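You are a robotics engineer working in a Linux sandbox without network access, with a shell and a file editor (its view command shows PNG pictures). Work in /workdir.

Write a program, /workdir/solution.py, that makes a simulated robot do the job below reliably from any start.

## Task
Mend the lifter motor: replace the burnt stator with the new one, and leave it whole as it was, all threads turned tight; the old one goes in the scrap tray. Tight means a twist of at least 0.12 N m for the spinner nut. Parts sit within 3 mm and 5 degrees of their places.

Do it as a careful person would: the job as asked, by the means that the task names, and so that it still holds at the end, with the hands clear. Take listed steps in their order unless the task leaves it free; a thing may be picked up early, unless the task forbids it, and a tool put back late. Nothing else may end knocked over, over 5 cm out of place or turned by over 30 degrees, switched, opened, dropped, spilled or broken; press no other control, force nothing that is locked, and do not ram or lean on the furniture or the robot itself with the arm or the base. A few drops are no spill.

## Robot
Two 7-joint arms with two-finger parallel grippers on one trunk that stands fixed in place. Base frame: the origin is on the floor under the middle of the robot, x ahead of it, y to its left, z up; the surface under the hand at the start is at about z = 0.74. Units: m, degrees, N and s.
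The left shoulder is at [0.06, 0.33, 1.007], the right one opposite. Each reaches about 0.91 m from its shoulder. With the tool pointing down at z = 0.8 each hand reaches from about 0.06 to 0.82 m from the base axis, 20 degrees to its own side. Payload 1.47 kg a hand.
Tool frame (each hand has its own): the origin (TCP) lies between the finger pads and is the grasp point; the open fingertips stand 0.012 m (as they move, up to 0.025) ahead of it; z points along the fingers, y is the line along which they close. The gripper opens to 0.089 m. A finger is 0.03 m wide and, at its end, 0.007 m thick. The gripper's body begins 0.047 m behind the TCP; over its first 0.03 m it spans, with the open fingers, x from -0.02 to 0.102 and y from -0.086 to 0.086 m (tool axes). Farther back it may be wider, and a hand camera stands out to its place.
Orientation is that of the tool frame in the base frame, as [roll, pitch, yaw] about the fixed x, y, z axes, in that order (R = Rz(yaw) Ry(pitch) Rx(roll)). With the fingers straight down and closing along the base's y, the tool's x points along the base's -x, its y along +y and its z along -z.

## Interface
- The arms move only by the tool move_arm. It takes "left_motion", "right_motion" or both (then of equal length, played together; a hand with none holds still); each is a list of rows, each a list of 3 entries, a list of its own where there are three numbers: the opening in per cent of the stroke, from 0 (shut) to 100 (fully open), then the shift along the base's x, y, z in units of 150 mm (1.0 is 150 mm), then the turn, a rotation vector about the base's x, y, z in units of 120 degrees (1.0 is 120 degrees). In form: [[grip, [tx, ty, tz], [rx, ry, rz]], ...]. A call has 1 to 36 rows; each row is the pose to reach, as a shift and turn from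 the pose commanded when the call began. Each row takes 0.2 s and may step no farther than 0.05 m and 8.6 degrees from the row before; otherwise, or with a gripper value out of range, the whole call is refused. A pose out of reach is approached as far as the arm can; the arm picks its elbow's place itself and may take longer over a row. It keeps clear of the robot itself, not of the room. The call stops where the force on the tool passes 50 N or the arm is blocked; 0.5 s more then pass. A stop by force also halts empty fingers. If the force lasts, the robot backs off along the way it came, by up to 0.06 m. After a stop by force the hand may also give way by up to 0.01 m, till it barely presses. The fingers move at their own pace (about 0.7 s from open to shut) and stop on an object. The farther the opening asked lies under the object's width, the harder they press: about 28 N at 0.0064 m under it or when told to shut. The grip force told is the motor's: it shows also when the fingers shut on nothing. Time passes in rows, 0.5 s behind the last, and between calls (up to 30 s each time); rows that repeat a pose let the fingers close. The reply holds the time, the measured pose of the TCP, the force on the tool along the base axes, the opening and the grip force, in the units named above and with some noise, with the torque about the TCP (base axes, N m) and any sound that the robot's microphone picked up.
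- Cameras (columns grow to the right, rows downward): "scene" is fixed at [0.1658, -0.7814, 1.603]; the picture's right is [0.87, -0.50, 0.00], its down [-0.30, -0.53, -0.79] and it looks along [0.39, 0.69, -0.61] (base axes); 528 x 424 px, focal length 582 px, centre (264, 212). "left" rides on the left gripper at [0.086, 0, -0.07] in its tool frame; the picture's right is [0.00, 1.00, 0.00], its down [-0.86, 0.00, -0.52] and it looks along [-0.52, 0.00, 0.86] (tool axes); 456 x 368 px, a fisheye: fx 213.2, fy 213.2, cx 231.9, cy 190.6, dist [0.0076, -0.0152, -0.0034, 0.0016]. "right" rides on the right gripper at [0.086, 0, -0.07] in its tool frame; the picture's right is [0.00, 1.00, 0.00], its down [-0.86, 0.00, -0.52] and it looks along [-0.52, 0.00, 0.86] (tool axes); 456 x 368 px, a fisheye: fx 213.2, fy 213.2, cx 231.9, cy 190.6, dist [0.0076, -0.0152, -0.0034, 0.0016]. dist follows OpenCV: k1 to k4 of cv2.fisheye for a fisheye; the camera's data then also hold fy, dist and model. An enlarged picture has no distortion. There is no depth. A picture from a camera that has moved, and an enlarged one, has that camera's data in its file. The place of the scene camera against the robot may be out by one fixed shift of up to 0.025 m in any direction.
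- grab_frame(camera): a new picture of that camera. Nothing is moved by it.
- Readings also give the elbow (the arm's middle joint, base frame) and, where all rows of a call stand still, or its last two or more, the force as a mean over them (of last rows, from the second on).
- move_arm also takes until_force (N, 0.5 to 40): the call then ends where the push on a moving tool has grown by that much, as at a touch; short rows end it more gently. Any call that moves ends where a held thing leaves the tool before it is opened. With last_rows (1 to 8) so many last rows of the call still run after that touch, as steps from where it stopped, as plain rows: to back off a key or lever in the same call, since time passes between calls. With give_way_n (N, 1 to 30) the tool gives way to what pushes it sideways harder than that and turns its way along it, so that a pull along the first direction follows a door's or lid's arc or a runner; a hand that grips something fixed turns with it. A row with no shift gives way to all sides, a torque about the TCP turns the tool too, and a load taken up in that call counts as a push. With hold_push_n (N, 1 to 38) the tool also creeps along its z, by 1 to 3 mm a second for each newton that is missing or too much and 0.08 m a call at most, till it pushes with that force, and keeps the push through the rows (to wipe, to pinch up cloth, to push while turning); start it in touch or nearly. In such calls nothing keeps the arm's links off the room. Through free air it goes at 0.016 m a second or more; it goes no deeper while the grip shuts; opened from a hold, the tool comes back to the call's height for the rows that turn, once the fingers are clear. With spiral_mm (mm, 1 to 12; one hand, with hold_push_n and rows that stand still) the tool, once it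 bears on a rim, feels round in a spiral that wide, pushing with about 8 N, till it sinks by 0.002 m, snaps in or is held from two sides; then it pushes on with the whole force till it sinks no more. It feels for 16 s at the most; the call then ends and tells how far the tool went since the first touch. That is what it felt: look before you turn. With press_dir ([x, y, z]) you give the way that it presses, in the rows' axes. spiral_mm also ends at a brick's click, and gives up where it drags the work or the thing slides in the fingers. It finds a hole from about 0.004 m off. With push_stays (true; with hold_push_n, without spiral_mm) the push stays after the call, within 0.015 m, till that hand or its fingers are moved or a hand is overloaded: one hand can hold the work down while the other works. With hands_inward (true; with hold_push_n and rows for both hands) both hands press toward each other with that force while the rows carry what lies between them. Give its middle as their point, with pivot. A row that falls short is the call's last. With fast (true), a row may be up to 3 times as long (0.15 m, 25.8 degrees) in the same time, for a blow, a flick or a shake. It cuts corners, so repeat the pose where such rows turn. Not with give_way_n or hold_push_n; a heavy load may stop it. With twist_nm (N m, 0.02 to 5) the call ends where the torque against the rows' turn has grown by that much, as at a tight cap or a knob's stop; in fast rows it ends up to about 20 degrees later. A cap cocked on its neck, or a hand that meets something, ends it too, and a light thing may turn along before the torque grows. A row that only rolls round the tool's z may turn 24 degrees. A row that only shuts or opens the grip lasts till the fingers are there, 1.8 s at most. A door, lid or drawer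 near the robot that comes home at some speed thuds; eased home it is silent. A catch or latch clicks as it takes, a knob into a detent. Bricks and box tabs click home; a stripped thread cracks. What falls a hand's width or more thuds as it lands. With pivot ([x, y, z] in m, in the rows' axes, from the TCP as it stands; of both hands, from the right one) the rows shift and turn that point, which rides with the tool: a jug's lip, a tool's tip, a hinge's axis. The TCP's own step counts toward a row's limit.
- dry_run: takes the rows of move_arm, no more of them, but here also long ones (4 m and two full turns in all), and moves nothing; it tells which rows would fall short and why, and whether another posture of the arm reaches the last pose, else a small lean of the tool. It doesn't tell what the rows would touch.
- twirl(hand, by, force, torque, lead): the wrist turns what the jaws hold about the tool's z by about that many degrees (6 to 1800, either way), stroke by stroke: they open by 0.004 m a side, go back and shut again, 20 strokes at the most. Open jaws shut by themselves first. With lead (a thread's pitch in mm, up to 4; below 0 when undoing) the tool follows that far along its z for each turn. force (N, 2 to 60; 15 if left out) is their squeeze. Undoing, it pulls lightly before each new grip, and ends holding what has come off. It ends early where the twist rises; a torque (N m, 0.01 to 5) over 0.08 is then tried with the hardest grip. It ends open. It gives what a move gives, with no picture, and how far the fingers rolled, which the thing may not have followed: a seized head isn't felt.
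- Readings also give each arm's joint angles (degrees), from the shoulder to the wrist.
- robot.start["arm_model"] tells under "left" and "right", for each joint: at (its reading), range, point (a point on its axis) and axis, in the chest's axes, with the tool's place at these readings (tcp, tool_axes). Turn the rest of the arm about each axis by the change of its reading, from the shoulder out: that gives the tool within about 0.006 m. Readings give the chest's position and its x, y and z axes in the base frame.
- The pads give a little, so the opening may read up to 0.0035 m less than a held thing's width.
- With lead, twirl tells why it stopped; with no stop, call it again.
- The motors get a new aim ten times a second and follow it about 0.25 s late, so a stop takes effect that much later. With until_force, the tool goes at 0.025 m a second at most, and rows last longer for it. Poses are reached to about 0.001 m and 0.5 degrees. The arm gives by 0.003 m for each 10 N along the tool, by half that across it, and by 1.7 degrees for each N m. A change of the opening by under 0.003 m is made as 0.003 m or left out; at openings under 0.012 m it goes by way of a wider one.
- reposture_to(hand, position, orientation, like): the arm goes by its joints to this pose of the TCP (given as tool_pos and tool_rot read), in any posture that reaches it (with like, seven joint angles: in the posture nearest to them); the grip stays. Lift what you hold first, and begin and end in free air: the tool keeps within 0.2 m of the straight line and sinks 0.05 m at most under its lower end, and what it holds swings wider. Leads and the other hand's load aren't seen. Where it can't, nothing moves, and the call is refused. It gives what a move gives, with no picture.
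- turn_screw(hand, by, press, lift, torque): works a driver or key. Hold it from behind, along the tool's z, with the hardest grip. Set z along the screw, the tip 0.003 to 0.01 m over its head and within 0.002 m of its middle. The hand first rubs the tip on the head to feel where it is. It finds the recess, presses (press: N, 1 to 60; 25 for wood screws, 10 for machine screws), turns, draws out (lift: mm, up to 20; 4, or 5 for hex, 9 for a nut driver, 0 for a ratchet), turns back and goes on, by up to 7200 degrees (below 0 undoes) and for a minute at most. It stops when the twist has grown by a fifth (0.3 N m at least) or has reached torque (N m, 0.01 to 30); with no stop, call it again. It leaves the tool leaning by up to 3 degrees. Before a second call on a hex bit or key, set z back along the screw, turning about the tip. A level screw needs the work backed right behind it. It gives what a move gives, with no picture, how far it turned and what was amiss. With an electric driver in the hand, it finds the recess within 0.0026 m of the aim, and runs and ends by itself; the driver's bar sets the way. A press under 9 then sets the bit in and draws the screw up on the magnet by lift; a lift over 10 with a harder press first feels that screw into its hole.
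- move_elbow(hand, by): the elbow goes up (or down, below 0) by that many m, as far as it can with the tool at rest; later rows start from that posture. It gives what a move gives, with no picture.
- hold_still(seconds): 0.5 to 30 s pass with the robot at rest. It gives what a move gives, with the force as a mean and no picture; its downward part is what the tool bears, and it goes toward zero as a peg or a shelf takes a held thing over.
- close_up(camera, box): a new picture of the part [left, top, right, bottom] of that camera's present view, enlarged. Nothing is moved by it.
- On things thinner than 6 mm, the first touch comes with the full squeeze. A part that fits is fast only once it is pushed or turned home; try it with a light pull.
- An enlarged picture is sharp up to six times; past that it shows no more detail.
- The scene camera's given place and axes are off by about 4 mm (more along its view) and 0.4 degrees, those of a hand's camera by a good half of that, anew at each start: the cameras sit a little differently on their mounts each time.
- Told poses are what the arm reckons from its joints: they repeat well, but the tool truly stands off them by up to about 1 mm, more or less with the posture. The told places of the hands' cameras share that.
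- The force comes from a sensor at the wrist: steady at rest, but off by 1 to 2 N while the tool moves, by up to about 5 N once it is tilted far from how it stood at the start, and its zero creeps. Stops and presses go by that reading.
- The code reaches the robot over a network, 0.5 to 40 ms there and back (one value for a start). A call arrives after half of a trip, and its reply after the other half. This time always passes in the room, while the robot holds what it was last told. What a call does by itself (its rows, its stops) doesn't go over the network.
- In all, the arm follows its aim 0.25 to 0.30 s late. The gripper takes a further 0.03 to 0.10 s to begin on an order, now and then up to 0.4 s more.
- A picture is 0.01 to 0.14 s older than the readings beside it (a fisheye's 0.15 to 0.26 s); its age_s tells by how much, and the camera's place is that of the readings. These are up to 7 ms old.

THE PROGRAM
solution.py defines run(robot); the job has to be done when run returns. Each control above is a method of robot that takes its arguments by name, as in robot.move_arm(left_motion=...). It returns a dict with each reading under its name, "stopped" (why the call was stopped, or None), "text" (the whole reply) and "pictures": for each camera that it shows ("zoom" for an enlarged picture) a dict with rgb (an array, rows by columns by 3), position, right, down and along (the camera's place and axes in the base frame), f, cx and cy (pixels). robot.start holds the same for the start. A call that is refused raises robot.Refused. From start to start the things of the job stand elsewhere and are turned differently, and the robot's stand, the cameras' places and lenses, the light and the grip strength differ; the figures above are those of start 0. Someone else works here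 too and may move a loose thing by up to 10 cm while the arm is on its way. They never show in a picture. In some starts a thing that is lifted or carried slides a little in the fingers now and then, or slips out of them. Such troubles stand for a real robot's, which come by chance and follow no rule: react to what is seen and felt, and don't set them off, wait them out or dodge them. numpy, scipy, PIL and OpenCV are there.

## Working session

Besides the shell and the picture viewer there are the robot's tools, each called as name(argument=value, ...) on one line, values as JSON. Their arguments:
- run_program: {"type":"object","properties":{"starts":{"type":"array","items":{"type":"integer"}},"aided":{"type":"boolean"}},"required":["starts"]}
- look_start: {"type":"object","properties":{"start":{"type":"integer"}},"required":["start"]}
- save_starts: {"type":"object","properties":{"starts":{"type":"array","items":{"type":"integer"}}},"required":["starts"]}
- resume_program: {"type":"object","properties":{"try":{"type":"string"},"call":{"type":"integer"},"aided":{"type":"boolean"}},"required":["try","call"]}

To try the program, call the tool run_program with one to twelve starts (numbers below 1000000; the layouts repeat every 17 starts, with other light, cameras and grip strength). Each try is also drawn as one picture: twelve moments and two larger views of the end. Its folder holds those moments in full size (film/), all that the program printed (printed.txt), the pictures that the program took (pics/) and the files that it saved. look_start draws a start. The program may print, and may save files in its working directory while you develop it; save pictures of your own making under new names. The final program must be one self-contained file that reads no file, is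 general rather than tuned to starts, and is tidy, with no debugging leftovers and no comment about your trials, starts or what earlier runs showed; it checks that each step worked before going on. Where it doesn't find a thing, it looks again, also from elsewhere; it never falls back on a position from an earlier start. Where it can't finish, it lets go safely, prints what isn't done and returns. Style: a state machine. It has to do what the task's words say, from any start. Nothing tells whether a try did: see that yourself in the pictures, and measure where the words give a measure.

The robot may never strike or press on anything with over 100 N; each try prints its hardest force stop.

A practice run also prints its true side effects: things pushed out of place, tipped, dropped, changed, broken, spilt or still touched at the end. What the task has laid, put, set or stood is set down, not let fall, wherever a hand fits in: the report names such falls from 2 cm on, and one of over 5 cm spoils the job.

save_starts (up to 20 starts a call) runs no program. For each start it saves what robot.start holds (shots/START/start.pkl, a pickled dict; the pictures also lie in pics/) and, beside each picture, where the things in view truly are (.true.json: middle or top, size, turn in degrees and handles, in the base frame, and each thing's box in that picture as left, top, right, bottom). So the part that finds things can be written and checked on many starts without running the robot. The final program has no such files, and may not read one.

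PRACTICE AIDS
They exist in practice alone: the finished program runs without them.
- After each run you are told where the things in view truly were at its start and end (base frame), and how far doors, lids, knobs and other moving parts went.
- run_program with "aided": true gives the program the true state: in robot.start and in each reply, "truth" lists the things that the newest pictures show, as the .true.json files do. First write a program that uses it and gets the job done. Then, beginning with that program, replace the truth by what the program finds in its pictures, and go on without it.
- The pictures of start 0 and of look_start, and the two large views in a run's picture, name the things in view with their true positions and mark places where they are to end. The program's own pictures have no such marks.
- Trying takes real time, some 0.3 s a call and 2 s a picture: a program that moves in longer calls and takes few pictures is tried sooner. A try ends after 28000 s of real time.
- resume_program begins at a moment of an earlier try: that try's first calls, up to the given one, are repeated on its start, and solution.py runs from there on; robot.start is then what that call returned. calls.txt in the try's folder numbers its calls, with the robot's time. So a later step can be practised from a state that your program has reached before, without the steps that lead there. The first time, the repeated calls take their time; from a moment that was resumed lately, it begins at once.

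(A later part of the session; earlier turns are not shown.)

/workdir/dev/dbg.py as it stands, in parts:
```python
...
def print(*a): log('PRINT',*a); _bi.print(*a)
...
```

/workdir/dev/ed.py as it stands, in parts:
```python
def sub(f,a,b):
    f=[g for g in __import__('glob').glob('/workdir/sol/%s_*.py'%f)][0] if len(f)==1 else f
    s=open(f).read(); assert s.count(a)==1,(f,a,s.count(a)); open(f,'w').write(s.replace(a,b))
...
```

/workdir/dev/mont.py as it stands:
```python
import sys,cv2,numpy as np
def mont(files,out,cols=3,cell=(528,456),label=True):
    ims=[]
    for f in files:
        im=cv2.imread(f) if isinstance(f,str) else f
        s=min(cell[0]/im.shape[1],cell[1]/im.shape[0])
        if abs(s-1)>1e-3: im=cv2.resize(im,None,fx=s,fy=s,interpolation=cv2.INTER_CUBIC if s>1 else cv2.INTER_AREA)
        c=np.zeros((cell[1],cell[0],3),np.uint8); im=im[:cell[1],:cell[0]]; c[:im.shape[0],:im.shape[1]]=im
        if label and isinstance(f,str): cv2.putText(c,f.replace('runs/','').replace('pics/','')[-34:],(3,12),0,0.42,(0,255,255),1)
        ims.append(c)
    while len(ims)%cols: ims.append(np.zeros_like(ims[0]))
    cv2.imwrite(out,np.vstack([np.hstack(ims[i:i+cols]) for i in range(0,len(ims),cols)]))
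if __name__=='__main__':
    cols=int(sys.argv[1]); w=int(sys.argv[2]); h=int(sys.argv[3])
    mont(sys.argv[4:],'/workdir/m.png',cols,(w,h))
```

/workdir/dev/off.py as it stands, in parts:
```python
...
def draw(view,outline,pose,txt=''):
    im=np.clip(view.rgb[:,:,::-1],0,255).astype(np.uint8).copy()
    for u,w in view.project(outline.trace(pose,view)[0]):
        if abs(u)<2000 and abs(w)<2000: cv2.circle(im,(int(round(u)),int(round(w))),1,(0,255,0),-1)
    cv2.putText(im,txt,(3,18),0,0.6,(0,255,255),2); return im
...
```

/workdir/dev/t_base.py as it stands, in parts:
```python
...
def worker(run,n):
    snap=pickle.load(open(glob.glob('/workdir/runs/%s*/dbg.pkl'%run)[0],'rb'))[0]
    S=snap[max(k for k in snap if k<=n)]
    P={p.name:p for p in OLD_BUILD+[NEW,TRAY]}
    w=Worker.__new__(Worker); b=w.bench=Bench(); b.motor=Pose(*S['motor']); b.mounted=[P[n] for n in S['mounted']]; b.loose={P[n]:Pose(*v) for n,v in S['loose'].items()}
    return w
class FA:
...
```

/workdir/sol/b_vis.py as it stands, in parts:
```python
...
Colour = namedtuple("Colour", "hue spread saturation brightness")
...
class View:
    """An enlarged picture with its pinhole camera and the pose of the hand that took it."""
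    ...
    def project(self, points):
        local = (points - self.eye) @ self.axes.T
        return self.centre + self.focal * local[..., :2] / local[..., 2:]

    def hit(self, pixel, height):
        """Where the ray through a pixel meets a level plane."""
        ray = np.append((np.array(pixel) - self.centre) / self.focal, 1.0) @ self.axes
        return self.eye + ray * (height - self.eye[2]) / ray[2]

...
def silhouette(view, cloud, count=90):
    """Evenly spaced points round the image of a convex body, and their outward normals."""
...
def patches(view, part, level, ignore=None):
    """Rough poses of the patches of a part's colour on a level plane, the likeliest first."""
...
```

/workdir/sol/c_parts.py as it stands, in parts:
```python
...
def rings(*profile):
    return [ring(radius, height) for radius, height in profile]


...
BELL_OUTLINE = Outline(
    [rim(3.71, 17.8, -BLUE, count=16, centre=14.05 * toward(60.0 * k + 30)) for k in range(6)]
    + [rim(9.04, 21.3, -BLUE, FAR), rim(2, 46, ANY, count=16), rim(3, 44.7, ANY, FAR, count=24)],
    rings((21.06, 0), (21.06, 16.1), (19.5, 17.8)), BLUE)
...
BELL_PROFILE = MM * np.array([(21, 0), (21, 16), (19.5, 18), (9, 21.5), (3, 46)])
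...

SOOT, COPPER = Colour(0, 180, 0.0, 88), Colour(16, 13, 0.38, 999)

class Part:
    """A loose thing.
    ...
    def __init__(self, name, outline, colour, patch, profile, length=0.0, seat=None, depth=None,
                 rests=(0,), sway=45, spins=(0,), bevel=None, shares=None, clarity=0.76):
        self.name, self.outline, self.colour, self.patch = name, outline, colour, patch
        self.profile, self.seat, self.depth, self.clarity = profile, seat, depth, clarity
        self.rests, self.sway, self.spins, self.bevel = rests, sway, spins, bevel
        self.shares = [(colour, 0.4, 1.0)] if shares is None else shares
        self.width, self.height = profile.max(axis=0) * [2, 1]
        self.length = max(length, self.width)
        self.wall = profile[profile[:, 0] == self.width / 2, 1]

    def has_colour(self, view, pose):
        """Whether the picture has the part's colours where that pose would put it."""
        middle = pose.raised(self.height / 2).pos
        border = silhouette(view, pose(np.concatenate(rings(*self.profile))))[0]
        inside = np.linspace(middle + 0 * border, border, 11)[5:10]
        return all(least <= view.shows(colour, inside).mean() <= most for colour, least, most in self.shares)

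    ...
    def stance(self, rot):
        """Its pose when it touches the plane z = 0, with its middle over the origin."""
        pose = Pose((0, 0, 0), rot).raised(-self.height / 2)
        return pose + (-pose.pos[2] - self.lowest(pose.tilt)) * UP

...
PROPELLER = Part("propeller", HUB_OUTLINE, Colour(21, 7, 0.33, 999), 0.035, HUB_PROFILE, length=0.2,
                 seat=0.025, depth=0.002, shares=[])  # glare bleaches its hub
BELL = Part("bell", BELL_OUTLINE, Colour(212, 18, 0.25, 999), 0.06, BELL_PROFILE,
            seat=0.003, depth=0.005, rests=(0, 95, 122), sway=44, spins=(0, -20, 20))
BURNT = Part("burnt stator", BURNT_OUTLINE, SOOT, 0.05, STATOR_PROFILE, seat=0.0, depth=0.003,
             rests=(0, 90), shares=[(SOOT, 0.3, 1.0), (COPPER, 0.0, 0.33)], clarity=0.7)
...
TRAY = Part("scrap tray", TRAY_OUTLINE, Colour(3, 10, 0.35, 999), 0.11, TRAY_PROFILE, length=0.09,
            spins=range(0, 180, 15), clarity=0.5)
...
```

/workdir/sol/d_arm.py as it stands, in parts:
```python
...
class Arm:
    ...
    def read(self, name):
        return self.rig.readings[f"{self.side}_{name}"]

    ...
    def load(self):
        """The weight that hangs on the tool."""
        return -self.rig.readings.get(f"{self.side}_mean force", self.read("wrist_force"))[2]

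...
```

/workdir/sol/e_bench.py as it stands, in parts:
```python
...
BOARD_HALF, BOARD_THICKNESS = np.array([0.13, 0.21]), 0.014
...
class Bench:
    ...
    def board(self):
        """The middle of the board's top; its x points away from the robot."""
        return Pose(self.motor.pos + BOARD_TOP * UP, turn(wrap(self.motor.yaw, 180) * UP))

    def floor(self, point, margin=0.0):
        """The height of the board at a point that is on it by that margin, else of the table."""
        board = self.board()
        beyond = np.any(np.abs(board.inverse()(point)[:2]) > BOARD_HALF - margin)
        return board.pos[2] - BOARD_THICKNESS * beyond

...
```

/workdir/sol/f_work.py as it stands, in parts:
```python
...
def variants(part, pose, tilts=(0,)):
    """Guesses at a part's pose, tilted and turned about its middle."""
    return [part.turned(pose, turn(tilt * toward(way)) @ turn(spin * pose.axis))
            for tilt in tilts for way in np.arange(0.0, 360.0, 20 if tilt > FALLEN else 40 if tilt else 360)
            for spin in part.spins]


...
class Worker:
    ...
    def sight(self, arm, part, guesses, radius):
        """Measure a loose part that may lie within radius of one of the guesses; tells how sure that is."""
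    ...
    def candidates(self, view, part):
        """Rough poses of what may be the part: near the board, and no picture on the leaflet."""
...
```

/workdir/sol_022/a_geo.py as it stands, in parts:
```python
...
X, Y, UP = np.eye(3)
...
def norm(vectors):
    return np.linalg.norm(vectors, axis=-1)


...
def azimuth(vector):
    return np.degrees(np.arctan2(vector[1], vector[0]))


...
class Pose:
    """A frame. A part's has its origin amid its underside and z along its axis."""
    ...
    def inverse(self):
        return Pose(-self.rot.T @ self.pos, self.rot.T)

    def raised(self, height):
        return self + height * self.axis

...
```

```bash
cd /workdir && cat sol/d_arm.py; cat dev/build.py dev/drops2.py dev/t_base.py dev/lg.sh
```

```text
# ----------------------------------------------------------------------------- the robot

STROKE = 0.0889
SETTLING_ROWS = 3
FINGER_HALF_WIDTH = 0.015


def fingertip(gap):
    """How far the fingertips stand ahead of the TCP; they swing on 55 mm links."""
    return np.sqrt(0.055 ** 2 - (gap / 2 - 0.009) ** 2) - 0.030


def hand_skin(gap):
    """Points on the fingers, knuckles, body and camera of a gripper, in the tool's frame."""
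    tip, inner = fingertip(gap), gap / 2
    boxes = [((-0.015, inner, tip - 0.02), (0.015, inner + 0.0075, tip), 0.006),
             ((-0.015, inner, -0.035), (0.015, inner + 0.015, tip - 0.02), 0.01),
             ((-0.02, 0, -0.077), (0.02, 0.05 + 0.4 * gap, -0.035), 0.014),
             ((-0.072, 0, -0.15), (0.04, 0.06, -0.095), 0.02),
             ((0.02, 0, -0.12), (0.11, 0.022, -0.047), 0.02)]
    half = np.array([point for low, high, pitch in boxes for point in itertools.product(
        *(np.linspace(a, b, int(np.ceil((b - a) / pitch)) + 1) for a, b in zip(low, high)))])
    return np.concatenate([half, half * [1, -1, 1]])


def tool_rot(heading, lean=0.0):
    """Fingers down and the camera's side toward heading; lean tips the fingers that way."""
    return turn(heading * UP) @ turn(-lean * Y) @ np.diag([1.0, -1.0, -1.0])


def heading_of(rot):
    return azimuth(rot[:, 1]) + 90.0


class Rig:
    """The robot's controls, and its latest readings."""

    def __init__(self, robot):
        self.robot = robot
        self.readings = robot.start
        self.heard = ""

    def call(self, control, **arguments):
        try:
            reply = getattr(self.robot, control)(**arguments)
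        except self.robot.Refused as refusal:
            raise Trouble(f"{control} was refused: {refusal}") from refusal
        self.heard += str(reply.get("heard", ""))
        if "left_tool_pos" in reply:
            self.readings = reply
        return reply


class Arm:
    """One arm with its gripper and its camera."""

    def __init__(self, rig, side):
        self.rig, self.side = rig, side
        start = rig.robot.start
        chest = Pose(start["chest position"], np.array(start["chest axes"]).T)
        model = start["arm_model"][side]
        self.shoulder = chest(model["point"][0])
        self.roll_sense = -np.sign(np.dot(model["axis"][6], model["tool_axes"][2]))
        self.home = Pose(self.shoulder * [1, 1.09, 0] + [0.42, 0, 1.0], tool_rot(0, 15))
        self.posture = [*self.read("joint angles")[:6], 0.0]
        self.cramped = False
        self.aim = self.pose
        self.opening = self.gap
        self.lens = start["pictures"][side]
        lens_axes = np.array([self.lens[name] for name in ("right", "down", "along")]).T
        self.mount = self.pose.inverse() @ Pose(self.lens["position"], lens_axes)
        self.told_mounts = [self.mount.pos]
        self.balance = np.ones(3)

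    def read(self, name):
        return self.rig.readings[f"{self.side}_{name}"]

    @property
    def pose(self):
        rot = Rotation.from_euler("xyz", self.read("tool_rot"), degrees=True).as_matrix()
        return Pose(self.read("tool_pos"), rot)

    @property
    def gap(self):
        return self.read("finger_gap")

    @property
    def last_joint(self):
        return self.roll_sense * self.read("joint angles")[6]

    @property
    def load(self):
        """The weight that hangs on the tool."""
        return -self.rig.readings.get(f"{self.side}_mean force", self.read("wrist_force"))[2]

    def holds(self, width):
        return self.opening == 0 and -3.5 * MM < self.gap - width < 2.5 * MM

    def outward(self, point):
        return azimuth(point - self.shoulder)

    def roll(self, pose):
        """Heading from the outward direction, which is about the last joint's angle."""
        return wrap(heading_of(pose.rot) - self.outward(pose.pos))

    def slack(self, pose):
        """How much farther the arm could stretch at that pose."""
        wrist = pose.raised(-0.247).pos - self.shoulder
        across = norm(np.cross(wrist, pose.axis)) - 0.076
        return 0.649 - np.hypot(wrist @ pose.axis, across)

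    def is_at(self, pose, shift, swing):
        reached = self.pose
        return norm(reached.pos - pose.pos) < shift and norm(turn_of(reached.rot @ pose.rot.T)) < swing

    def path(self, goal, step):
        """Poses on the straight way to goal, rolling the way that the last joint allows."""
        start, joint = self.aim, self.last_joint
        first = self.outward(start.pos) + joint + wrap(self.roll(start) - joint)
        swing = self.outward(goal.pos) + self.roll(goal) - first
        if abs(wrap(swing)) < 2.0:
            swing = wrap(swing)
        bend = turn_of(turn(-swing * UP) @ goal.rot @ start.rot.T)
        shift = goal.pos - start.pos
        count = int(np.ceil(max(norm(shift) / step, (abs(swing) + norm(bend)) / 8.0, 1.0)))
        poses = [Pose(start.pos + part * shift, turn(part * swing * UP) @ turn(part * bend) @ start.rot)
                 for part in np.arange(1, count + 1) / count]
        calls = int(np.ceil(max(count / 32, (abs(swing) + norm(bend)) / 160)))
        return np.array_split(np.array(poses, object), calls)

    def play(self, poses, **options):
        """One call of move_arm; keeps track of the commanded pose, which rows start from."""
        start = self.aim
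        rows = [[100.0 * min(self.opening / STROKE, 1.0), ((pose.pos - start.pos) / 0.15).tolist(),
                 (turn_of(pose.rot @ start.rot.T) / 120.0).tolist()] for pose in poses]
        rows += rows[-1:] * SETTLING_ROWS
        reply = self.rig.call("move_arm", **{f"{self.side}_motion": rows}, **options)
        goal = poses[-1]
        if reply["stopped"]:
            way = unit(goal.pos - start.pos)
            goal = goal + ((self.pose.pos - goal.pos) @ way) * way
        if not self.is_at(goal, 2.5 * MM, 1.5):
            self.aim = self.pose
        else:
            self.aim = goal if options else goal + 0.3 * (self.pose.pos - goal.pos)
        self.cramped |= abs(wrap(self.roll(self.aim) - self.last_joint)) > 90  # the wrist has turned over
        return reply

    def move(self, goal, step=0.04):
        """Move through free air."""
        if norm(goal.pos - self.aim.pos) < 0.3 * MM and norm(turn_of(goal.rot @ self.aim.rot.T)) < 0.3:
            return
        shortfalls = 0
        while shortfalls < 2:
            poses, *later = self.path(goal, step)
            stopped = self.play(poses)["stopped"]
            if stopped:
                raise Trouble(f"the {self.side} arm {stopped}")
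            if not self.is_at(poses[-1], 4 * MM, 3.0):
                shortfalls += 1
            elif not later:
                return
        self.cramped = True
        raise Trouble(f"the {self.side} arm fell short of its goal")

    def relax(self):
        """Go home in a posture like the first one, which leaves all joints room."""
        with suppress(Trouble):
            self.move(Pose([*self.aim.pos[:2], self.home.pos[2]], self.aim.rot))
        angles = Rotation.from_matrix(self.home.rot).as_euler("xyz", degrees=True)
        self.rig.call("reposture_to", hand=self.side, position=self.home.pos.tolist(),
                      orientation=angles.tolist(), like=self.posture)
        self.aim, self.cramped = self.pose, False

    def feel(self, goal, force, step=1.5 * MM):
        """Creep to goal; tells whether something stopped the hand on the way."""
        return any(self.play(poses, until_force=force)["stopped"] for poses in self.path(goal, step))

    def press(self, force):
        """Push along the fingers for a moment, and ease off again."""
        for push in (force, 1):
            self.play([self.aim] * 5, hold_push_n=push)
            self.aim = self.pose

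    def grip(self, opening):
        self.opening = opening
        self.play([self.aim])

    def twirl(self, **arguments):
        reply = self.rig.call("twirl", hand=self.side, **arguments)
        self.aim = self.pose
        self.opening = 0.0 if self.read("grasp_force") > 5 else self.gap
        return reply

    def calibrate(self):
        """Correct the camera's place on the hand by what it sees of the fingers."""
        view = self.look(self.pose(fingertip(self.gap) * UP), 0.12)
        outline, spread = finger_outline(self.gap), np.array([3 * MM] * 3 + [0] * 3)
        guesses = [view.tool + shift * unit(view.tool.pos - view.eye) for shift in (-3 * MM, 0, 3 * MM)]
        fit = match(outline, view, guesses, 6 * MM, spread)
        if fit.support < 0.5:
            raise Trouble(f"the {self.side} camera does not see its fingers")
        self.mount += -view.tool.inverse()(fit.pose.pos)

    def look(self, point, field):
        """An enlarged picture about a point, showing a square of that width there."""
        ray = (self.pose @ self.mount).inverse()(point)
        off_axis = np.radians(angle_between(ray, UP))
        pixel = [self.lens["cx"], self.lens["cy"]] + self.lens["f"] * off_axis * unit(ray[:2])
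        size = np.array(self.lens["rgb"].shape[1::-1])
        half = int(np.clip(self.lens["f"] * np.arctan(field / 2 / norm(ray)), 36, size.min() / 2))
        middle = np.clip(np.round(pixel), half, size - half)
        box = [int(value) for value in np.append(middle - half, middle + half)]
        picture = self.rig.call("close_up", camera=self.side, box=box)["pictures"]["zoom"]
        # The camera's told place is steadier than the tool's, so the tool is placed from it.
        told = self.pose
        self.told_mounts.append(told.inverse()(picture["position"]))
        tool = Pose(picture["position"] - told.rot @ np.mean(self.told_mounts, axis=0), told.rot)
        return View(picture, tool(self.mount.pos), tool, self.balance)

# build.py [clean] | [RUN N] [exp.py]
import sys,glob,pickle,base64
s=''.join(open(f).read() for f in sorted(glob.glob('/workdir/sol/?_*.py')))
a=sys.argv[1:]
if a!=['clean']:
    s+=open('/workdir/dev/dbg.py').read()
    if a and not a[0].endswith('.py'):
        snap=pickle.load(open(glob.glob('/workdir/runs/%s*/dbg.pkl'%a[0])[0],'rb'))[0][int(a[1])]
        s+='_RESUME=%r\n'%base64.b64encode(pickle.dumps(snap))
    if a and a[-1].endswith('.py'): s+=open(a[-1]).read()
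open('/workdir/solution.py','w').write(s); compile(s,'s','exec'); print(len(s.split('\n')),'lines')
def _EXPERIMENT(j):
    rng=np.random.default_rng(int(abs(j.arms[0].pose.pos[0])*1e4)+_SEED)
    todo={p:int(rng.integers(1 if p in (NEW,BURNT) else 2)) for p in _WHICH()}
    count=Counter(); _lift=j.lift; _travel=j.travel; armed=[False]
    def drop():
        arm,part=j.hold[:2]; log('  DROP',_N[0],part.name,'at',arm.pose.pos)
        arm.grip(part.width+0.004); arm.grip(0.0); j.check_hold()
    def lift(hold):
        _lift(hold); p=hold.part; count[p]+=1
        if count[p]-1==todo.get(p): armed[0]=True
    def travel(arm,goal):
        if armed[0] and j.hold and j.hold.arm is arm:
            armed[0]=False; w=j.hold.part.width/2+0.009
            p=j.bench.motor((rng.uniform(-w,0.6*w),rng.uniform(-0.03,0.13),0)); h=(arm.aim@j.hold.pose).pos
            _travel(arm,arm.aim+(p-h)*[1,1,0]); drop()
        _travel(arm,goal)
    j.lift=lift; j.travel=travel
    j.run()
_SEED=1
_WHICH=lambda:[NUT,WASHER,BELL,BURNT,NEW]
exec(open('/workdir/dev/off.py').read())
import time
def worker(run,n):
    snap=pickle.load(open(glob.glob('/workdir/runs/%s*/dbg.pkl'%run)[0],'rb'))[0]
    S=snap[max(k for k in snap if k<=n)]
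    P={p.name:p for p in OLD_BUILD+[NEW,TRAY]}
    w=Worker.__new__(Worker); b=w.bench=Bench(); b.motor=Pose(*S['motor']); b.mounted=[P[n] for n in S['mounted']]; b.loose={P[n]:Pose(*v) for n,v in S['loose'].items()}
    return w
class FA:
    def __init__(s,v): s.v=v
    def look(s,*a): return s.v
class A(Arm):
    def __init__(s,side): s.side=side; s.shoulder=np.array([0.06,0.33 if side=='left' else -0.33,1.007])
arms=[A('left'),A('right')]
def options(b,part):
    pose, skin = b.loose[part], hand_skin(part.width + FINGER_PLAY)
    blocks = b.things(but=part) + b.surroundings()
    for heading, first, last in itertools.product(azimuth(pose.axis) + np.array([0, 180]), LEANS[::-1], LEANS):
        held = tool_rot(heading, first).T @ pose.rot
        stance = part.stance(tool_rot(heading, last) @ held)
        if stance.tilt<part.sway+8:
            grip, cover = clasp(part, held, (first, last)); t=pose@grip
            print(round(wrap(heading)),first,last,'tilt %.0f cover %.2f room %.1f'%(stance.tilt,cover,clearance(t(skin),blocks)*1000),[(round(a.roll(t)),round(a.slack(t),3)) for a in arms])
#!/bin/bash
# lg.sh RUN [from] [to] [pattern to drop]
f=$(ls -d /workdir/runs/$1* | head -1)/log.txt
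awk -v a=${2:-0} -v b=${3:-99999} '{ if ($1+0>0) n=$1+0; else if ($1=="STATE") n=$2+0; if (n>=a && n<=b) print }' $f | grep -v -E "${4:-move<travel}" | sed -e 's/np.float64//g; s/STOP stopped in row \([0-9]*\) ([a-z]* hand): the force on the tool changed.*\(\[.*\]\)$/TOUCH\1 \2/; s/STOP stopped in row \([0-9]*\) ([a-z]* hand): the force on the tool changed.*/TOUCH\1/; s/until_force/uf/; s/true tilt/tt/; s/  */ /g' | cut -c1-${W:-210}
```

```bash
cd /workdir && cp -r sol sol_044 && grep -n "height / 2" sol/*.py && cat dev/ed.py dev/off.py dev/t_patch.py dev/t_sight.py | head -120; ls runs | tail -30
```

```text
sol/c_parts.py:96:        middle = pose.raised(self.height / 2).pos
sol/c_parts.py:107:        pose = Pose((0, 0, 0), rot).raised(-self.height / 2)
sol/c_parts.py:112:        return Pose(pose.raised(self.height / 2).pos, rot @ pose.rot).raised(-self.height / 2)
sol/e_bench.py:117:        middle = self.loose[TRAY].inverse()(self.loose[part].raised(part.height / 2).pos)
sol/f_work.py:97:        view = arm.look(guesses[0].raised(part.height / 2).pos, size + 2 * radius + 0.01)
sol/f_work.py:104:        middle, stance = level.raised(part.height / 2).pos, part.stance(level.rot)
sol/f_work.py:105:        height = self.bench.floor(middle) + stance.raised(part.height / 2).pos[2]
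sol/f_work.py:132:        middle = hub.raised(PROPELLER.height / 2).pos
sol/f_work.py:138:        board, rise = self.bench.board(), min(part.height / 2, 0.012)
sol/f_work.py:177:        middles = {part: pose.raised(part.height / 2).pos for part, pose in self.bench.loose.items()}
sol/f_work.py:223:        view = arm.look(seat.raised(part.height / 2 + 0.003).pos, np.hypot(part.width, part.height) + 0.03)
sol/f_work.py:265:        view = arm.look((arm.pose @ pose).raised(part.height / 2).pos + -0.004 * UP,
def sub(f,a,b):
    f=[g for g in __import__('glob').glob('/workdir/sol/%s_*.py'%f)][0] if len(f)==1 else f
    s=open(f).read(); assert s.count(a)==1,(f,a,s.count(a)); open(f,'w').write(s.replace(a,b))
def between(f,a,b,new):
    f=[g for g in __import__('glob').glob('/workdir/sol/%s_*.py'%f)][0]
    s=open(f).read(); assert s.count(a)==1,(a,s.count(a)); i=s.index(a); j=s.index(b,i) if b else len(s); open(f,'w').write(s[:i]+new+s[j:])
import glob,pickle,json,cv2,numpy as np
exec(''.join(open(f).read() for f in sorted(glob.glob('/workdir/sol/?_*.py'))))
np.set_printoptions(precision=4,suppress=True,linewidth=200)
def load(run):
    """fits of a run dir, each with its view"""
    d=run if '/' in run else glob.glob('/workdir/runs/%s*'%run)[0]
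    snap,fits=pickle.load(open(d+'/dbg.pkl','rb'))
    if fits and 'pic' not in fits[0]:
        calls=[int(l.split()[0]) for l in open(d+'/calls.txt') if 'close_up' in l]
        pics=dict(zip(calls,sorted(glob.glob(d+'/pics/*zoom.png'))))
    for f in fits:
        if 'pic' in f: p=dict(f['pic']); p['rgb']=cv2.imdecode(p['rgb'],1)
        else:
            p=json.load(open(pics[f['n']][:-3]+'json')); p['rgb']=cv2.imread(pics[f['n']])[:,:,::-1]
        f['view']=View(p,f['eye'],Pose(*f['tool'])); f['P']=Pose(*f['pose']); f['run']=d.split('/')[-1]
    return fits
def draw(view,outline,pose,txt=''):
    im=np.clip(view.rgb[:,:,::-1],0,255).astype(np.uint8).copy()
    for u,w in view.project(outline.trace(pose,view)[0]):
        if abs(u)<2000 and abs(w)<2000: cv2.circle(im,(int(round(u)),int(round(w))),1,(0,255,0),-1)
    cv2.putText(im,txt,(3,18),0,0.6,(0,255,255),2); return im
import sys; sys.path.insert(0,'/workdir/dev'); from mont import mont
def pic(run,n):
    d=glob.glob('/workdir/runs/%s'%run)[0]
    calls=[int(l.split()[0]) for l in open(d+'/calls.txt') if 'close_up' in l]
    f=dict(zip(calls,sorted(glob.glob(d+'/pics/*zoom.png'))))[min(c for c in calls if c>=n)]
    p=json.load(open(f[:-3]+'json')); p['rgb']=cv2.imread(f)[:,:,::-1]
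    return View(p,np.array(p['position']),None)
exec(open("/workdir/dev/t_base.py").read())
run,part=sys.argv[1],{p.name.split()[0]:p for p in OLD_BUILD+[NEW]}[sys.argv[2]]; lo,hi=map(int,sys.argv[3:5])
d='runs/'+run; calls=[int(l.split()[0]) for l in open(d+'/calls.txt') if 'close_up' in l]
snap=pickle.load(open(d+'/dbg.pkl','rb'))[0]; S=snap[max(k for k in snap if k<=hi)]
w=worker(run,hi); ims=[]
for n in [c for c in calls if lo<=c<=hi]:
    f=dict(zip(calls,sorted(glob.glob(d+'/pics/*zoom.png'))))[n]; p=json.load(open(f[:-3]+'json')); p['rgb']=cv2.imread(f)[:,:,::-1]
    if p['position'][2]<1.0: continue
    v=View(p,np.array(p['position']),None,S['arms'][int(p['position'][1]<0)]['balance'])
    im=np.clip(v.rgb[:,:,::-1],0,255).astype(np.uint8).copy()
    g=np.dstack(np.meshgrid(np.arange(v.size[0]),np.arange(v.size[1])))
    hs=cv2.cvtColor(v.rgb,cv2.COLOR_RGB2HSV); c=part.colour
    im[(np.abs(wrap(hs[...,0]-c.hue))<=c.spread)&(hs[...,1]>=c.saturation)&(hs[...,2]<=c.brightness)]=(255,0,255)
    for k,r in enumerate(w.candidates(v,part)): cv2.putText(im,str(k),tuple(int(x) for x in v.project(r.pos)),0,.7,(0,255,0),2)
    ims.append(cv2.resize(im,(500,500)))
ims=(ims+[np.zeros((500,500,3),np.uint8)]*6)[:6]; cv2.imwrite('m.png',np.vstack([np.hstack(ims[:3]),np.hstack(ims[3:])]))
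exec(open('/workdir/dev/off.py').read())
import time
def worker(run,n):
    snap=pickle.load(open(glob.glob('/workdir/runs/%s*/dbg.pkl'%run)[0],'rb'))[0]
    S=snap[max(k for k in snap if k<=n)]
    P={p.name:p for p in OLD_BUILD+[NEW,TRAY]}
    w=Worker.__new__(Worker); b=w.bench=Bench(); b.motor=Pose(*S['motor']); b.mounted=[P[n] for n in S['mounted']]; b.loose={P[n]:Pose(*v) for n,v in S['loose'].items()}
    return w
class FA:
    def __init__(s,v): s.v=v
    def look(s,*a): return s.v
if __name__=='__main__':
    F={f['n']:f for f in load('038_start304')}
    ims=[]
    for n in (206,242,278,314):
        w=worker('038_start304',n-1); e=w.bench.loose[BELL]
        for tilts in ((0,),(0,12)):
            t=time.time(); p,c=w.sight(FA(F[n]['view']),BELL,variants(BELL,e,tilts),0.012)
            print(n,tilts,'%.2f'%c,p.raised(.023).pos,'tilt %.1f az %.1f'%(p.tilt,azimuth(p.axis)),'%.1fs'%(time.time()-t))
        ims.append(draw(F[n]['view'],BELL.outline,p))
    cv2.imwrite('m.png',np.hstack([cv2.resize(i,(400,400)) for i in ims]))
036_start120
036_start121
036_start122
036_start123
036_start207
036_start209
037_start120
038_start300
038_start301
038_start302
038_start303
038_start304
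038_start305
038_start306
038_start307
038_start308
038_start309
038_start310
038_start311
039_start304
040_start304
041_start304
042_start304
043_start304
044_start102
044_start103
044_start104
044_start105
044_start106
044_start107
```

```bash
cd /workdir && cat dev/dbg.py; cat dev/t_bell.py
```

```text
# ---- DEV ONLY
import pickle as _pk, base64 as _b64, sys as _sys, traceback as _tb, builtins as _bi
np.set_printoptions(precision=4,suppress=True,linewidth=200)
_log=open('log.txt','w'); _N=[0]; _T={}; _FITS=[]; _SNAP={}
def log(*a): _log.write(' '.join(map(str,a))+'\n'); _log.flush()
def print(*a): log('PRINT',*a); _bi.print(*a)
_PARTS={p.name:p for p in OLD_BUILD+[NEW,TRAY]}
_TN={'spinner nut':'spinner nut','washer':'propeller washer','propeller':'lifter propeller','bell':'motor bell','burnt stator':'burnt stator','new stator':'new stator','scrap tray':'scrap tray'}
_ON={id(p.outline):p.name for p in _PARTS.values()}; _ON[id(POST_OUTLINE)]='post'; _ON[id(BOARD_OUTLINE)]='board'
_call=Rig.call
def _c(self,control,**kw):
    _N[0]+=1
    try: rep=_call(self,control,**kw)
    except Trouble as e: log(_N[0],'REFUSED',e); raise
    t=rep.get('truth')
    for o in (t['things'] if isinstance(t,dict) else t or []):
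        if 'centre' in o: _T[o['name']]=o
    if control=='close_up': _c.pic=rep['pictures']['zoom']; return rep
    h=kw.get('hand') or ('left' if 'left_motion' in kw else 'right')
    if h+'_tool_pos' in rep:
        extra=[l[:150] for l in rep['text'].split('\n') if not l.startswith(('left','right','chest','time','stopped'))]
        f=_sys._getframe(1); names=[]
        while f and len(names)<3:
            if f.f_code.co_name not in('<module>','play','<genexpr>','_h','run'): names.append(f.f_code.co_name)
            f=f.f_back
        log(' ',_N[0],'<'.join(names),h[0].upper(),len(kw.get(h+'_motion',[])),rep[h+'_tool_pos'],rep[h+'_tool_rot'],'J7',rep[h+'_joint angles'][6],'E%.2f'%rep[h+'_elbow'][2],'F',rep.get(h+'_mean force',rep[h+'_wrist_force']),'g',rep[h+'_finger_gap'],{k:v for k,v in kw.items() if 'motion' not in k and k!='hand'} or '',('STOP '+rep['stopped'][:(60 if 'as much as was asked' in rep['stopped'] else 300)]) if rep['stopped'] else '',extra or '')
    return rep
Rig.call=_c
_R=[]; _L=['']
_refine=refine
def refine(*a,**k): f=_refine(*a,**k); _R.append(f); return f
_likeliest=likeliest
def likeliest(fits,m): f=_likeliest(fits,m); _L[0]=(_L[0]+' ')*(m>0.1)+'/'.join('%.2f%s'%(g.support,'*'*(g is f)) for g in fits); return f
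def _err(part,p):
    o=_T.get(_TN[part.name]); return 'err %s tt %s'%(np.round((p.raised(part.height/2).pos-o['centre'])/MM,1),o['tilt']) if o else ''
_match=match
def match(outline,view,guesses,*a,**k):
    fit=_match(outline,view,guesses,*a,**k); nm=_ON.get(id(outline),'finger'); p=fit.pose; s=''
    if nm in _PARTS and _TN[nm] in _T:
        o=_T[_TN[nm]]; s='err %s true tilt %s yaw %s'%(np.round((p.raised(_PARTS[nm].height/2).pos-o['centre'])/MM,1),o['tilt'],o['yaw'])
    log(' ',_N[0],'FIT',_sys._getframe(1).f_code.co_name,nm,'%.2f'%fit.support,p.pos,'tilt %.1f yaw %.1f'%(p.tilt,p.yaw),'moved',np.round((p.pos-guesses[0].pos)/MM,1),s)
    im=np.clip(view.rgb[:,:,::-1],0,255).astype(np.uint8).copy()
    for u,w in view.project(outline.trace(p,view)[0]):
        if abs(u)<2000 and abs(w)<2000: cv2.circle(im,(int(round(u)),int(round(w))),1,(0,255,0),-1)
    cv2.putText(im,'%d %s %.2f'%(_N[0],nm,fit.support),(3,18),0,0.65,(0,255,255),2)
    if not _FITS or _FITS[-1]['n']!=_N[0] or fit.support>_FITS[-1]['sup']: cv2.imwrite('fit_%03d.jpg'%_N[0],im); _FITS[:]=[f for f in _FITS if f['n']!=_N[0]]; _FITS.append(dict(sup=fit.support,pic=dict(_c.pic,rgb=cv2.imencode('.png',np.asarray(_c.pic['rgb']))[1]),guess=(guesses[0].pos,guesses[0].rot),n=_N[0],name=nm,eye=view.eye,tool=(view.tool.pos,view.tool.rot),pose=(p.pos,p.rot),truth=dict(_T),by=_sys._getframe(1).f_code.co_name))
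    return fit
def _dump(j):
    b=j.bench; P=lambda p:(p.pos,p.rot)
    return dict(motor=b.motor and P(b.motor),mounted=[p.name for p in b.mounted],loose={p.name:P(v) for p,v in b.loose.items()},yaws={p.name:v for p,v in b.yaws.items()},done=[s.name for s in j.done],
        arms=[dict(posture=a.posture,mount=P(a.mount),told=a.told_mounts,balance=a.balance,opening=a.opening,aim=P(a.aim),lens={k:(v if k!='rgb' else np.zeros(v.shape[:2]+(0,))) for k,v in a.lens.items()}) for a in j.arms],
        start={k:j.rig.robot.start[k] for k in('arm_model','chest position','chest axes')},n=_N[0],slack=b.slackness,py=j.propeller_yaw,heard=j.rig.heard)
def run(robot):
    S=_pk.loads(_b64.b64decode(_RESUME)) if _RESUME else None
    if S:
        robot.start.update(S['start']); robot.start['pictures']={s:a['lens'] for s,a in zip(('left','right'),S['arms'])}; _N[0]=S['n']
    j=Job(robot)
    if S:
        b=j.bench; b.motor=Pose(*S['motor']); b.mounted=[_PARTS[n] for n in S['mounted']]; b.loose={_PARTS[n]:Pose(*v) for n,v in S['loose'].items()}
        b.yaws={_PARTS[n]:v for n,v in S['yaws'].items()}; b.slackness=S['slack']; j.done={State[n] for n in S['done']}; j.propeller_yaw=S.get('py',90.0); j.rig.heard=S.get('heard','')
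        for a,d in zip(j.arms,S['arms']): a.posture=d.get('posture',[93.6,-26.3,-68.6,117.8,-25.5,74.0,0.0]); a.mount=Pose(*d['mount']); a.told_mounts=d['told']; a.opening=d['opening']; a.balance=d.get('balance',a.balance); a.aim=Pose(*d['aim'])
    def wrapped(state,fn):
        def _h(part):
            _SNAP[_N[0]]=_dump(j); log('STATE' if state is not State.REVIEW else ' state',_N[0],state.name,part.name,'t',j.rig.readings['time'])
            return fn(part)
        return _h
    _ms=j.measure_seat
    def ms(arm,part):
        _R.clear(); r=_ms(arm,part); f=max(_R,key=lambda f:f.support)
        log(' ',_N[0],'SEAT',part.name,r,'mounted' if part in j.bench.mounted else 'not','%.2f rise %.1f yaw %.1f'%(f.support,(f.pose.pos[2]-j.bench.motor.pos[2]-part.seat)/MM,j.bench.yaws[part]),'true',_T.get(_TN[part.name],{}).get('foot_top_z')); return r
    j.measure_seat=ms
    _iv=j.inverted
    def iv(arm,part,pose):
        _R.clear(); r=_iv(arm,part,pose)
        if _R: log(' ',_N[0],'BEVEL',part.name,'%.2f'%_R[-1].support,'true tilt',_T.get(_TN[part.name],{}).get('tilt'))
        return r
    j.inverted=iv
    _rg=Bench.righting
    def rg(self,part,arms):
        p=_rg(self,part,arms); t=p and self.loose[part]@p.grip; log('  RIGHTING',part.name,p and (round(p.cost),p.arm.side,'head',round(heading_of(t.rot)),'lean',round(angle_between(t.axis,-UP)*np.sign(t.rot[2,0])),'to tilt',round(p.stance.tilt))); return p
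    Bench.righting=rg
    _mh=j.measure_hold
    def mh():
        a=j.hold.pose; r=_mh(); b=j.hold.pose; log('  HOLD',j.hold.part.name,r,_L[0],'shift',np.round((b.pos-a.pos)/MM,1),'turn %.1f'%angle_between(a.axis,b.axis),_err(j.hold.part,j.hold.arm.pose@b)); return r
    j.measure_hold=mh
    _fd=j.find
    def fd(part):
        a=j.bench.loose.get(part); _fd(part); b=j.bench.pose(part); log('  FOUND',part.name,b.pos,'tilt %.0f'%b.tilt,_L[0],'was',a and np.round((a.pos-b.pos)/MM),_err(part,b))
    j.find=fd
    _plan=Bench.plan
    def plan(self,part,*a,**k):
        p=_plan(self,part,*a,**k); log('  PLAN',part.name,p and (float(round(p.cost,1)),p.arm.side,'head',round(heading_of((self.pose(part)@p.grip).rot)),'lean',round(angle_between(p.grip.axis,-UP)),'off',round(p.grip.inverse().pos[0]*1000),'turn',float(p.turn))); return p
    Bench.plan=plan
    j.handlers[State.SEARCH]=j.find; j.handlers={s:wrapped(s,f) for s,f in j.handlers.items()}
    try: _EXPERIMENT(j) if _EXPERIMENT else j.run()
    except BaseException: print(_tb.format_exc()[-1500:])
    log('END',_N[0],j.rig.readings['time'])
    _pk.dump((_SNAP,_FITS),open('dbg.pkl','wb'))
_RESUME=None; _EXPERIMENT=None
exec(open("/workdir/dev/t_base.py").read())
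S=[]
for run in ('044_start102','040_start304','042_start304','043_start304','041_start304'):
    for f in load(run):
        t=f['truth'].get('motor bell')
        if f['name']=='bell' and t and t['tilt']>45: S.append(f)
print(len(S)); pickle.dump([(f['run'],f['n'],f['by'],f['truth']['motor bell'],f['pic'],f['eye'],f['tool'],f['guess']) for f in S],open('dev/bell.pkl','wb'))
for f in S: print(f['run'][:3],f['n'],'%.2f'%f['sup'],f['truth']['motor bell']['tilt'],np.round((f['P'].raised(.023).pos-f['truth']['motor bell']['centre'])*1000),end=' | ')
pick=[S[0]]+[f for f in S if f['run'][:3]=='040'][2:7:2]
cv2.imwrite('m.png',np.hstack([np.vstack([cv2.resize(np.clip(f['view'].rgb[:,:,::-1],0,255).astype(np.uint8),(620,620)) for f in pick[k:k+2]]) for k in (0,2)]))
```

```bash
cd /workdir && python - <<'EOF'
exec(open('dev/ed.py').read())
sub('c','''        self.wall = profile[profile[:, 0] == self.width / 2, 1]

''','''        self.wall = profile[profile[:, 0] == self.width / 2, 1]
        self.waist = min(self.height / 2, 0.0125)

    def middle(self, pose):
        """The middle of its bulk."""
        return pose.raised(self.waist).pos

''')
sub('c','''        middle = pose.raised(self.height / 2).pos
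        border = silhouette(view, pose(np.concatenate(rings(*self.profile))))[0]
        inside = np.linspace(middle + 0 * border, border, 11)[5:10]''','''        border = silhouette(view, pose(np.concatenate(rings(*self.profile))))[0]
        inside = np.linspace(self.middle(pose) + 0 * border, border, 11)[5:10]''')
sub('c','pose = Pose((0, 0, 0), rot).raised(-self.height / 2)','pose = Pose((0, 0, 0), rot).raised(-self.waist)')
sub('c','return Pose(pose.raised(self.height / 2).pos, rot @ pose.rot).raised(-self.height / 2)','return Pose(self.middle(pose), rot @ pose.rot).raised(-self.waist)')
sub('e','self.loose[TRAY].inverse()(self.loose[part].raised(part.height / 2).pos)','self.loose[TRAY].inverse()(part.middle(self.loose[part]))')
sub('f','''        middle, stance = level.raised(part.height / 2).pos, part.stance(level.rot)
        height = self.bench.floor(middle) + stance.raised(part.height / 2).pos[2]''','''        middle = part.middle(level)
        height = self.bench.floor(middle) + part.stance(level.rot).raised(part.waist).pos[2]''')
sub('f','middle = hub.raised(PROPELLER.height / 2).pos','middle = PROPELLER.middle(hub)')
sub('f','''        board, rise = self.bench.board(), min(part.height / 2, 0.012)
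        for pose in patches(view, part, board.pos[2] + rise, self.bench.on_boom if part is BURNT else None):
            ahead, aside, _ = board.inverse()(pose.pos) / [*BOARD_HALF, 1.0]
            if -2.3 < ahead < 1.1 and abs(aside) < 2.0:
                middle = view.hit(view.project(pose.pos), self.bench.floor(pose.pos) + rise)
                yield Pose(middle - rise * UP, pose.rot)''','''        bench, board = self.bench, self.bench.board()
        for pose in patches(view, part, board.pos[2] + part.waist, bench.on_boom if part is BURNT else None):
            ahead, aside, _ = board.inverse()(pose.pos) / [*BOARD_HALF, 1.0]
            if -2.3 < ahead < 1.1 and abs(aside) < 2.0:
                middle = view.hit(view.project(pose.pos), bench.floor(pose.pos) + part.waist)
                yield Pose(middle, pose.rot).raised(-part.waist)''')
sub('f','middles = {part: pose.raised(part.height / 2).pos for part, pose in self.bench.loose.items()}','middles = {part: part.middle(pose) for part, pose in self.bench.loose.items()}')
sub('c','seat=0.003, depth=0.005, rests=(0, 95, 122), sway=44, spins=(0, -20, 20))','seat=0.003, depth=0.005, rests=(0, 95, 122), sway=44, spins=(0, -20, 20), least=0.2)')
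EOF
W=200 dev/lg.sh 044_start102 | grep -E "STATE|DROP|PRINT|FOUND|FIT sight bell|RIGHTING" | head -70
```

```text
STATE 0 SURVEY bell t 0.0
 FOUND new stator [ 0.5961 -0.1748 0.7535] tilt 0 0.91*/0.91*/0.94/0.95 was None err [ 0.1 0.2 -0.5] tt 0
 FOUND scrap tray [ 0.7042 -0.0857 0.7539] tilt 0 0.70*/0.70*/0.67/0.69 was None err [ 0.2 0.3 -0.1] tt 0
STATE 34 UNSCREW spinner nut t 51.7
 DROP 57 spinner nut at [0.6321 0.1579 0.8932]
PRINT Setback while trying to unscrew the spinner nut: the spinner nut slipped out of the fingers.
 FOUND spinner nut [0.5816 0.1659 0.7644] tilt 90 0.83*/0.83*/0.83/0.91 was None err [-0.5 0.5 0.4] tt 90
STATE 68 LIFT_OFF washer t 253.2
 DROP 76 washer at [0.6394 0.0745 0.8704]
PRINT Setback while trying to lift off the washer: the washer slipped out of the fingers.
 FOUND washer [0.6166 0.0857 0.7651] tilt 90 0.83*/0.83*/0.83 was None err [-0.4 -0.2 1.1] tt 90
STATE 86 LIFT_OFF propeller t 281.2
STATE 102 PULL_OFF bell t 313.4
STATE 129 SCRAP burnt stator t 374.4
PRINT Setback while trying to lay the burnt stator in the scrap tray: the right arm fell short of its goal.
STATE 151 SCRAP burnt stator t 418.8
STATE 171 FIT new stator t 456.3
PRINT Setback while trying to fit the new stator: the right arm fell short of its goal.
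 FOUND new stator [0.5397 0.1905 0.7536] tilt 0 0.89*/0.89*/0.92/0.93 was [0. 0. 1.] err [-0.3 0.5 -0.4] tt 0
STATE 220 FIT new stator t 531.5
STATE 238 FIT bell t 561.2
 DROP 247 bell at [0.6102 0.1058 0.8428]
PRINT Setback while trying to fit the bell: the bell slipped out of the fingers.
 FOUND bell [0.612 0.135 0.7807] tilt 122 0.81*/0.81*/0.80/0.80 was None err [-0.1 0.2 0.5] tt 123
 RIGHTING bell None
STATE 279 SHOVE bell t 622.7
 FOUND bell [0.6124 0.135 0.779 ] tilt 122 0.67/0.67/0.81* was None err [-0.6 0.8 -1.2] tt 122
 RIGHTING bell None
STATE 315 SHOVE bell t 677.4
STATE 351 SEARCH bell t 732.6
 FOUND bell [0.6126 0.134 0.7807] tilt 122 0.43*/0.43*/0.45/0.49 was None err [-0.3 0.3 0.5] tt 122
 RIGHTING bell None
STATE 381 SHOVE bell t 775.0
STATE 417 SEARCH bell t 830.9
PRINT Setback while trying to find the bell: the bell is nowhere to be seen.
STATE 475 SEARCH bell t 912.7
PRINT Setback while trying to find the bell: the bell is nowhere to be seen.
STATE 533 SEARCH bell t 995.6
PRINT Setback while trying to find the bell: the bell is nowhere to be seen.
STATE 591 SEARCH bell t 1078.2
PRINT Setback while trying to find the bell: the bell is nowhere to be seen.
STATE 649 SEARCH bell t 1160.5
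PRINT Setback while trying to find the bell: the bell is nowhere to be seen.
STATE 707 SEARCH bell t 1242.5
PRINT Setback while trying to find the bell: the bell is nowhere to be seen.
STATE 765 SEARCH bell t 1324.8
PRINT Setback while trying to find the bell: the bell is nowhere to be seen.
PRINT Not done: could not find the bell, nor do what follows.
```

```bash
cd /workdir && python - <<'EOF'
exec(open('dev/ed.py').read())
sub('c','''SOOT, COPPER = Colour(0, 180, 0.0, 88), Colour(16, 13, 0.38, 999)''','''SOOT, COPPER, COBALT = Colour(0, 180, 0.0, 88), Colour(16, 13, 0.38, 999), Colour(212, 18, 0.25, 999)''')
sub('c','''BELL = Part("bell", BELL_OUTLINE, Colour(212, 18, 0.25, 999), 0.06, BELL_PROFILE,
            seat=0.003, depth=0.005, rests=(0, 95, 122), sway=44, spins=(0, -20, 20), least=0.2)''','''BELL = Part("bell", BELL_OUTLINE, COBALT, 0.06, BELL_PROFILE, seat=0.003, depth=0.005,
            rests=(0, 95, 122), sway=44, spins=(0, -20, 20), shares=[(COBALT, 0.2, 1.0)])''')
EOF
cat > dev/t_bell2.py <<'EOF'
exec(open("/workdir/dev/t_base.py").read())
S=pickle.load(open('dev/bell.pkl','rb'))
w=worker('044_start102',300); ims=[]
seen=0
for run,n,by,t,pic,eye,tool,guess in S:
    if run[:3]!='044' or n>600: continue
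    p=dict(pic); p['rgb']=cv2.imdecode(p['rgb'],1)
    snap=pickle.load(open('runs/'+run+'/dbg.pkl','rb'))[0]; bal=snap[279]['arms'][0]['balance']
    v=View(p,eye,Pose(*tool),bal)
    # rough place as patches would give it
    c=list(w.candidates(v,BELL))
    if not c: print(n,'no cand'); continue
    c=min(c,key=lambda r:norm((r.pos-t['centre'])[:2]))
    pose,cert=w.sight(FA(v),BELL,variants(BELL,c,(0,18,36)+BELL.rests[1:]),0.02)
    print(n,'%.2f'%cert,'tilt %.0f true %.0f'%(pose.tilt,t['tilt']),np.round((pose.raised(.023).pos-t['centre'])*1000,1))
    ims.append(cv2.resize(draw(v,BELL.outline,pose,'%d %.2f'%(n,cert)),(330,330)))
ims=(ims+[np.zeros((330,330,3),np.uint8)]*12)[:12]
cv2.imwrite('m.png',np.vstack([np.hstack(ims[k:k+4]) for k in (0,4,8)]))
EOF
time python dev/t_bell2.py
```

```text
257 0.96 tilt 122 true 123 [-0.1  0.2  0.5]
273 0.92 tilt 122 true 123 [-0.4  0.3  0.6]
293 0.92 tilt 122 true 122 [-0.8  0.4  0.5]
309 0.97 tilt 122 true 122 [-1.   0.5  0.5]
329 0.94 tilt 122 true 122 [-0.6  0.5  0.5]
345 0.94 tilt 122 true 122 [-0.7  0.3  0.5]
357 0.94 tilt 122 true 122 [-0.3  0.3  0.5]
373 0.90 tilt 122 true 122 [-0.6  0.5  0.5]
395 0.66 tilt 122 true 122 [ 10.7 -20.2   0.6]
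411 0.93 tilt 122 true 122 [-0.7  0.7  0.5]
423 0.94 tilt 122 true 122 [-1.3  0.9  0.5]
439 0.91 tilt 122 true 122 [0.3 0.1 0.5]
453 0.91 tilt 122 true 122 [-0.9  1.1  0.5]
469 0.96 tilt 122 true 122 [-0.7  0.8  0.5]
481 0.95 tilt 122 true 122 [-0.9  1.5  0.6]
497 0.92 tilt 122 true 122 [-1.   0.6  0.5]
511 0.94 tilt 122 true 122 [-1.3  0.5  0.6]
527 0.95 tilt 122 true 122 [-0.5  0.7  0.5]
539 0.94 tilt 122 true 122 [-0.5  0.7  0.5]
555 0.93 tilt 122 true 122 [-0.7  0.7  0.5]
569 0.92 tilt 122 true 122 [-1.2  0.7  0.5]
585 0.91 tilt 122 true 122 [-1.2  0.7  0.5]
597 0.93 tilt 122 true 122 [-0.7  0.8  0.5]
real	0m27.935s
user	0m28.866s
sys	0m1.106s
```

```bash
cd /workdir && W=220 dev/lg.sh 044_start102 279 312 | head -30; python dev/mont.py 2 500 500 runs/044_start102/fit_257.jpg runs/044_start102/fit_293.jpg; ls runs/044_start102/pics | sed -n '1,3p'; python - <<'EOF'
exec(open("/workdir/dev/t_base.py").read())
w=worker('044_start102',279); b=w.bench
print(b.motor.pos,b.motor.yaw,{p.name:(v.pos,round(v.tilt),round(azimuth(v.axis))) for p,v in b.loose.items()})
a=pic('044_start102',283); ims=[cv2.resize(np.clip(pic('044_start102',n).rgb[:,:,::-1],0,255).astype(np.uint8),(600,600)) for n in (253,257)]
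cv2.imwrite('m.png',np.hstack(ims))
EOF
```

```text
STATE 279 SHOVE bell t 622.7
 281 feel<lower<shove L 10 [0.601, 0.185, 0.8107] [-179.8, -25.0, -8.7] J7 38.7 E1.26 F [-0.84, 0.77, 0.99] g 0.0 {'uf': 6} 
 282 feel<shove<_EXPERIMENT L 12 [0.6011, 0.1848, 0.8025] [-179.8, -25.0, -8.7] J7 40.2 E1.26 F [-0.87, 0.88, 1.13] g 0.0 {'uf': 3} 
 283 feel<shove<_EXPERIMENT L 15 [0.5994, 0.1659, 0.806] [-179.9, -25.4, -8.6] J7 43.3 E1.26 F [-0.8, 1.2, 1.5] g 0.0 {'uf': 6} TOUCH10
 284 move<shove<_EXPERIMENT L 4 [0.5996, 0.1689, 0.8085] [-179.9, -25.4, -8.5] J7 42.4 E1.26 F [-0.95, 0.79, 0.99] g 0.0 
 285 move<shove<_EXPERIMENT L 4 [0.5993, 0.1686, 0.8375] [-179.9, -25.4, -8.5] J7 36.9 E1.27 F [-0.96, 0.84, 1.24] g 0.0 
 state 285 REVIEW bell t 636.9
 289 SEAT bell False not 0.18 rise -1.1 yaw -0.0 true [0.735, 0.801]
 293 FIT <genexpr> bell 0.26 [0.6083 0.1409 0.7524] tilt 2.2 yaw 42.5 moved [-2.8 -2.9 -1.5] err [ 4.1 -11. 7.4] tt 122 yaw 94.0
 293 FIT <genexpr> bell 0.34 [0.6081 0.14 0.7553] tilt 16.2 yaw 64.0 moved [ -3. -11. 0.2] err [ 7.4 -16.8 9.4] tt 122 yaw 94.0
 293 FIT <genexpr> bell 0.30 [0.6134 0.1418 0.7595] tilt 28.9 yaw 68.1 moved [ 2.3 -15.6 1.2] err [ 0.6 -18.2 11.7] tt 122 yaw 94.0
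 293 FIT <genexpr> bell 0.40 [0.608 0.1446 0.7747] tilt 89.0 yaw 29.4 moved [ -3.1 -22.1 -4.2] err [ 12.4 -28.4 7.1] tt 122 yaw 94.0
 293 FIT <genexpr> bell 0.77 [0.6123 0.1345 0.7796] tilt 121.6 yaw 72.3 moved [ 1.2 -28.8 -9.5] err [-0.7 0.4 -0.5] tt 122 yaw 94.0
 309 FIT <genexpr> bell 0.31 [0.6085 0.1431 0.7497] tilt 1.2 yaw 42.6 moved [-3.7 8.2 -4.2] err [ 3.1 -9.2 4.7] tt 122 yaw 94.0
 309 FIT <genexpr> bell 0.34 [0.6086 0.1416 0.7622] tilt 18.6 yaw 6.4 moved [-3.6 -0.4 7.2] err [ 8.1 -16.3 16. ] tt 122 yaw 94.0
 309 FIT <genexpr> bell 0.31 [0.6135 0.1436 0.7613] tilt 33.8 yaw 4.4 moved [ 1.3 -4.8 3. ] err [ 0.5 -18.4 12.4] tt 122 yaw 94.0
 309 FIT <genexpr> bell 0.32 [0.6087 0.1381 0.7805] tilt 94.8 yaw 30.3 moved [ -3.5 -19.7 1.6] err [-5.5 7.1 10.6] tt 122 yaw 94.0
 309 FIT <genexpr> bell 0.81 [0.6124 0.135 0.779 ] tilt 122.2 yaw 51.9 moved [ 0.2 -19.4 -10.1] err [-0.6 0.8 -1.2] tt 122 yaw 94.0
000_left.json
000_left.png
000_right.json
[0.6402 0.0312 0.7779] 0.07724932374547647 {'scrap tray': (array([ 0.7045, -0.0853,  0.7539]), 0, 37), 'spinner nut': (array([0.5816, 0.1659, 0.7644]), 90, -95), 'washer': (array([0.6166, 0.0857, 0.7651]), 90, 178), 'propeller': (array([ 0.58  , -0.0192,  0.7546]), 0, 90), 'bell': (array([0.612 , 0.135 , 0.7807]), 122, 111)}
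```

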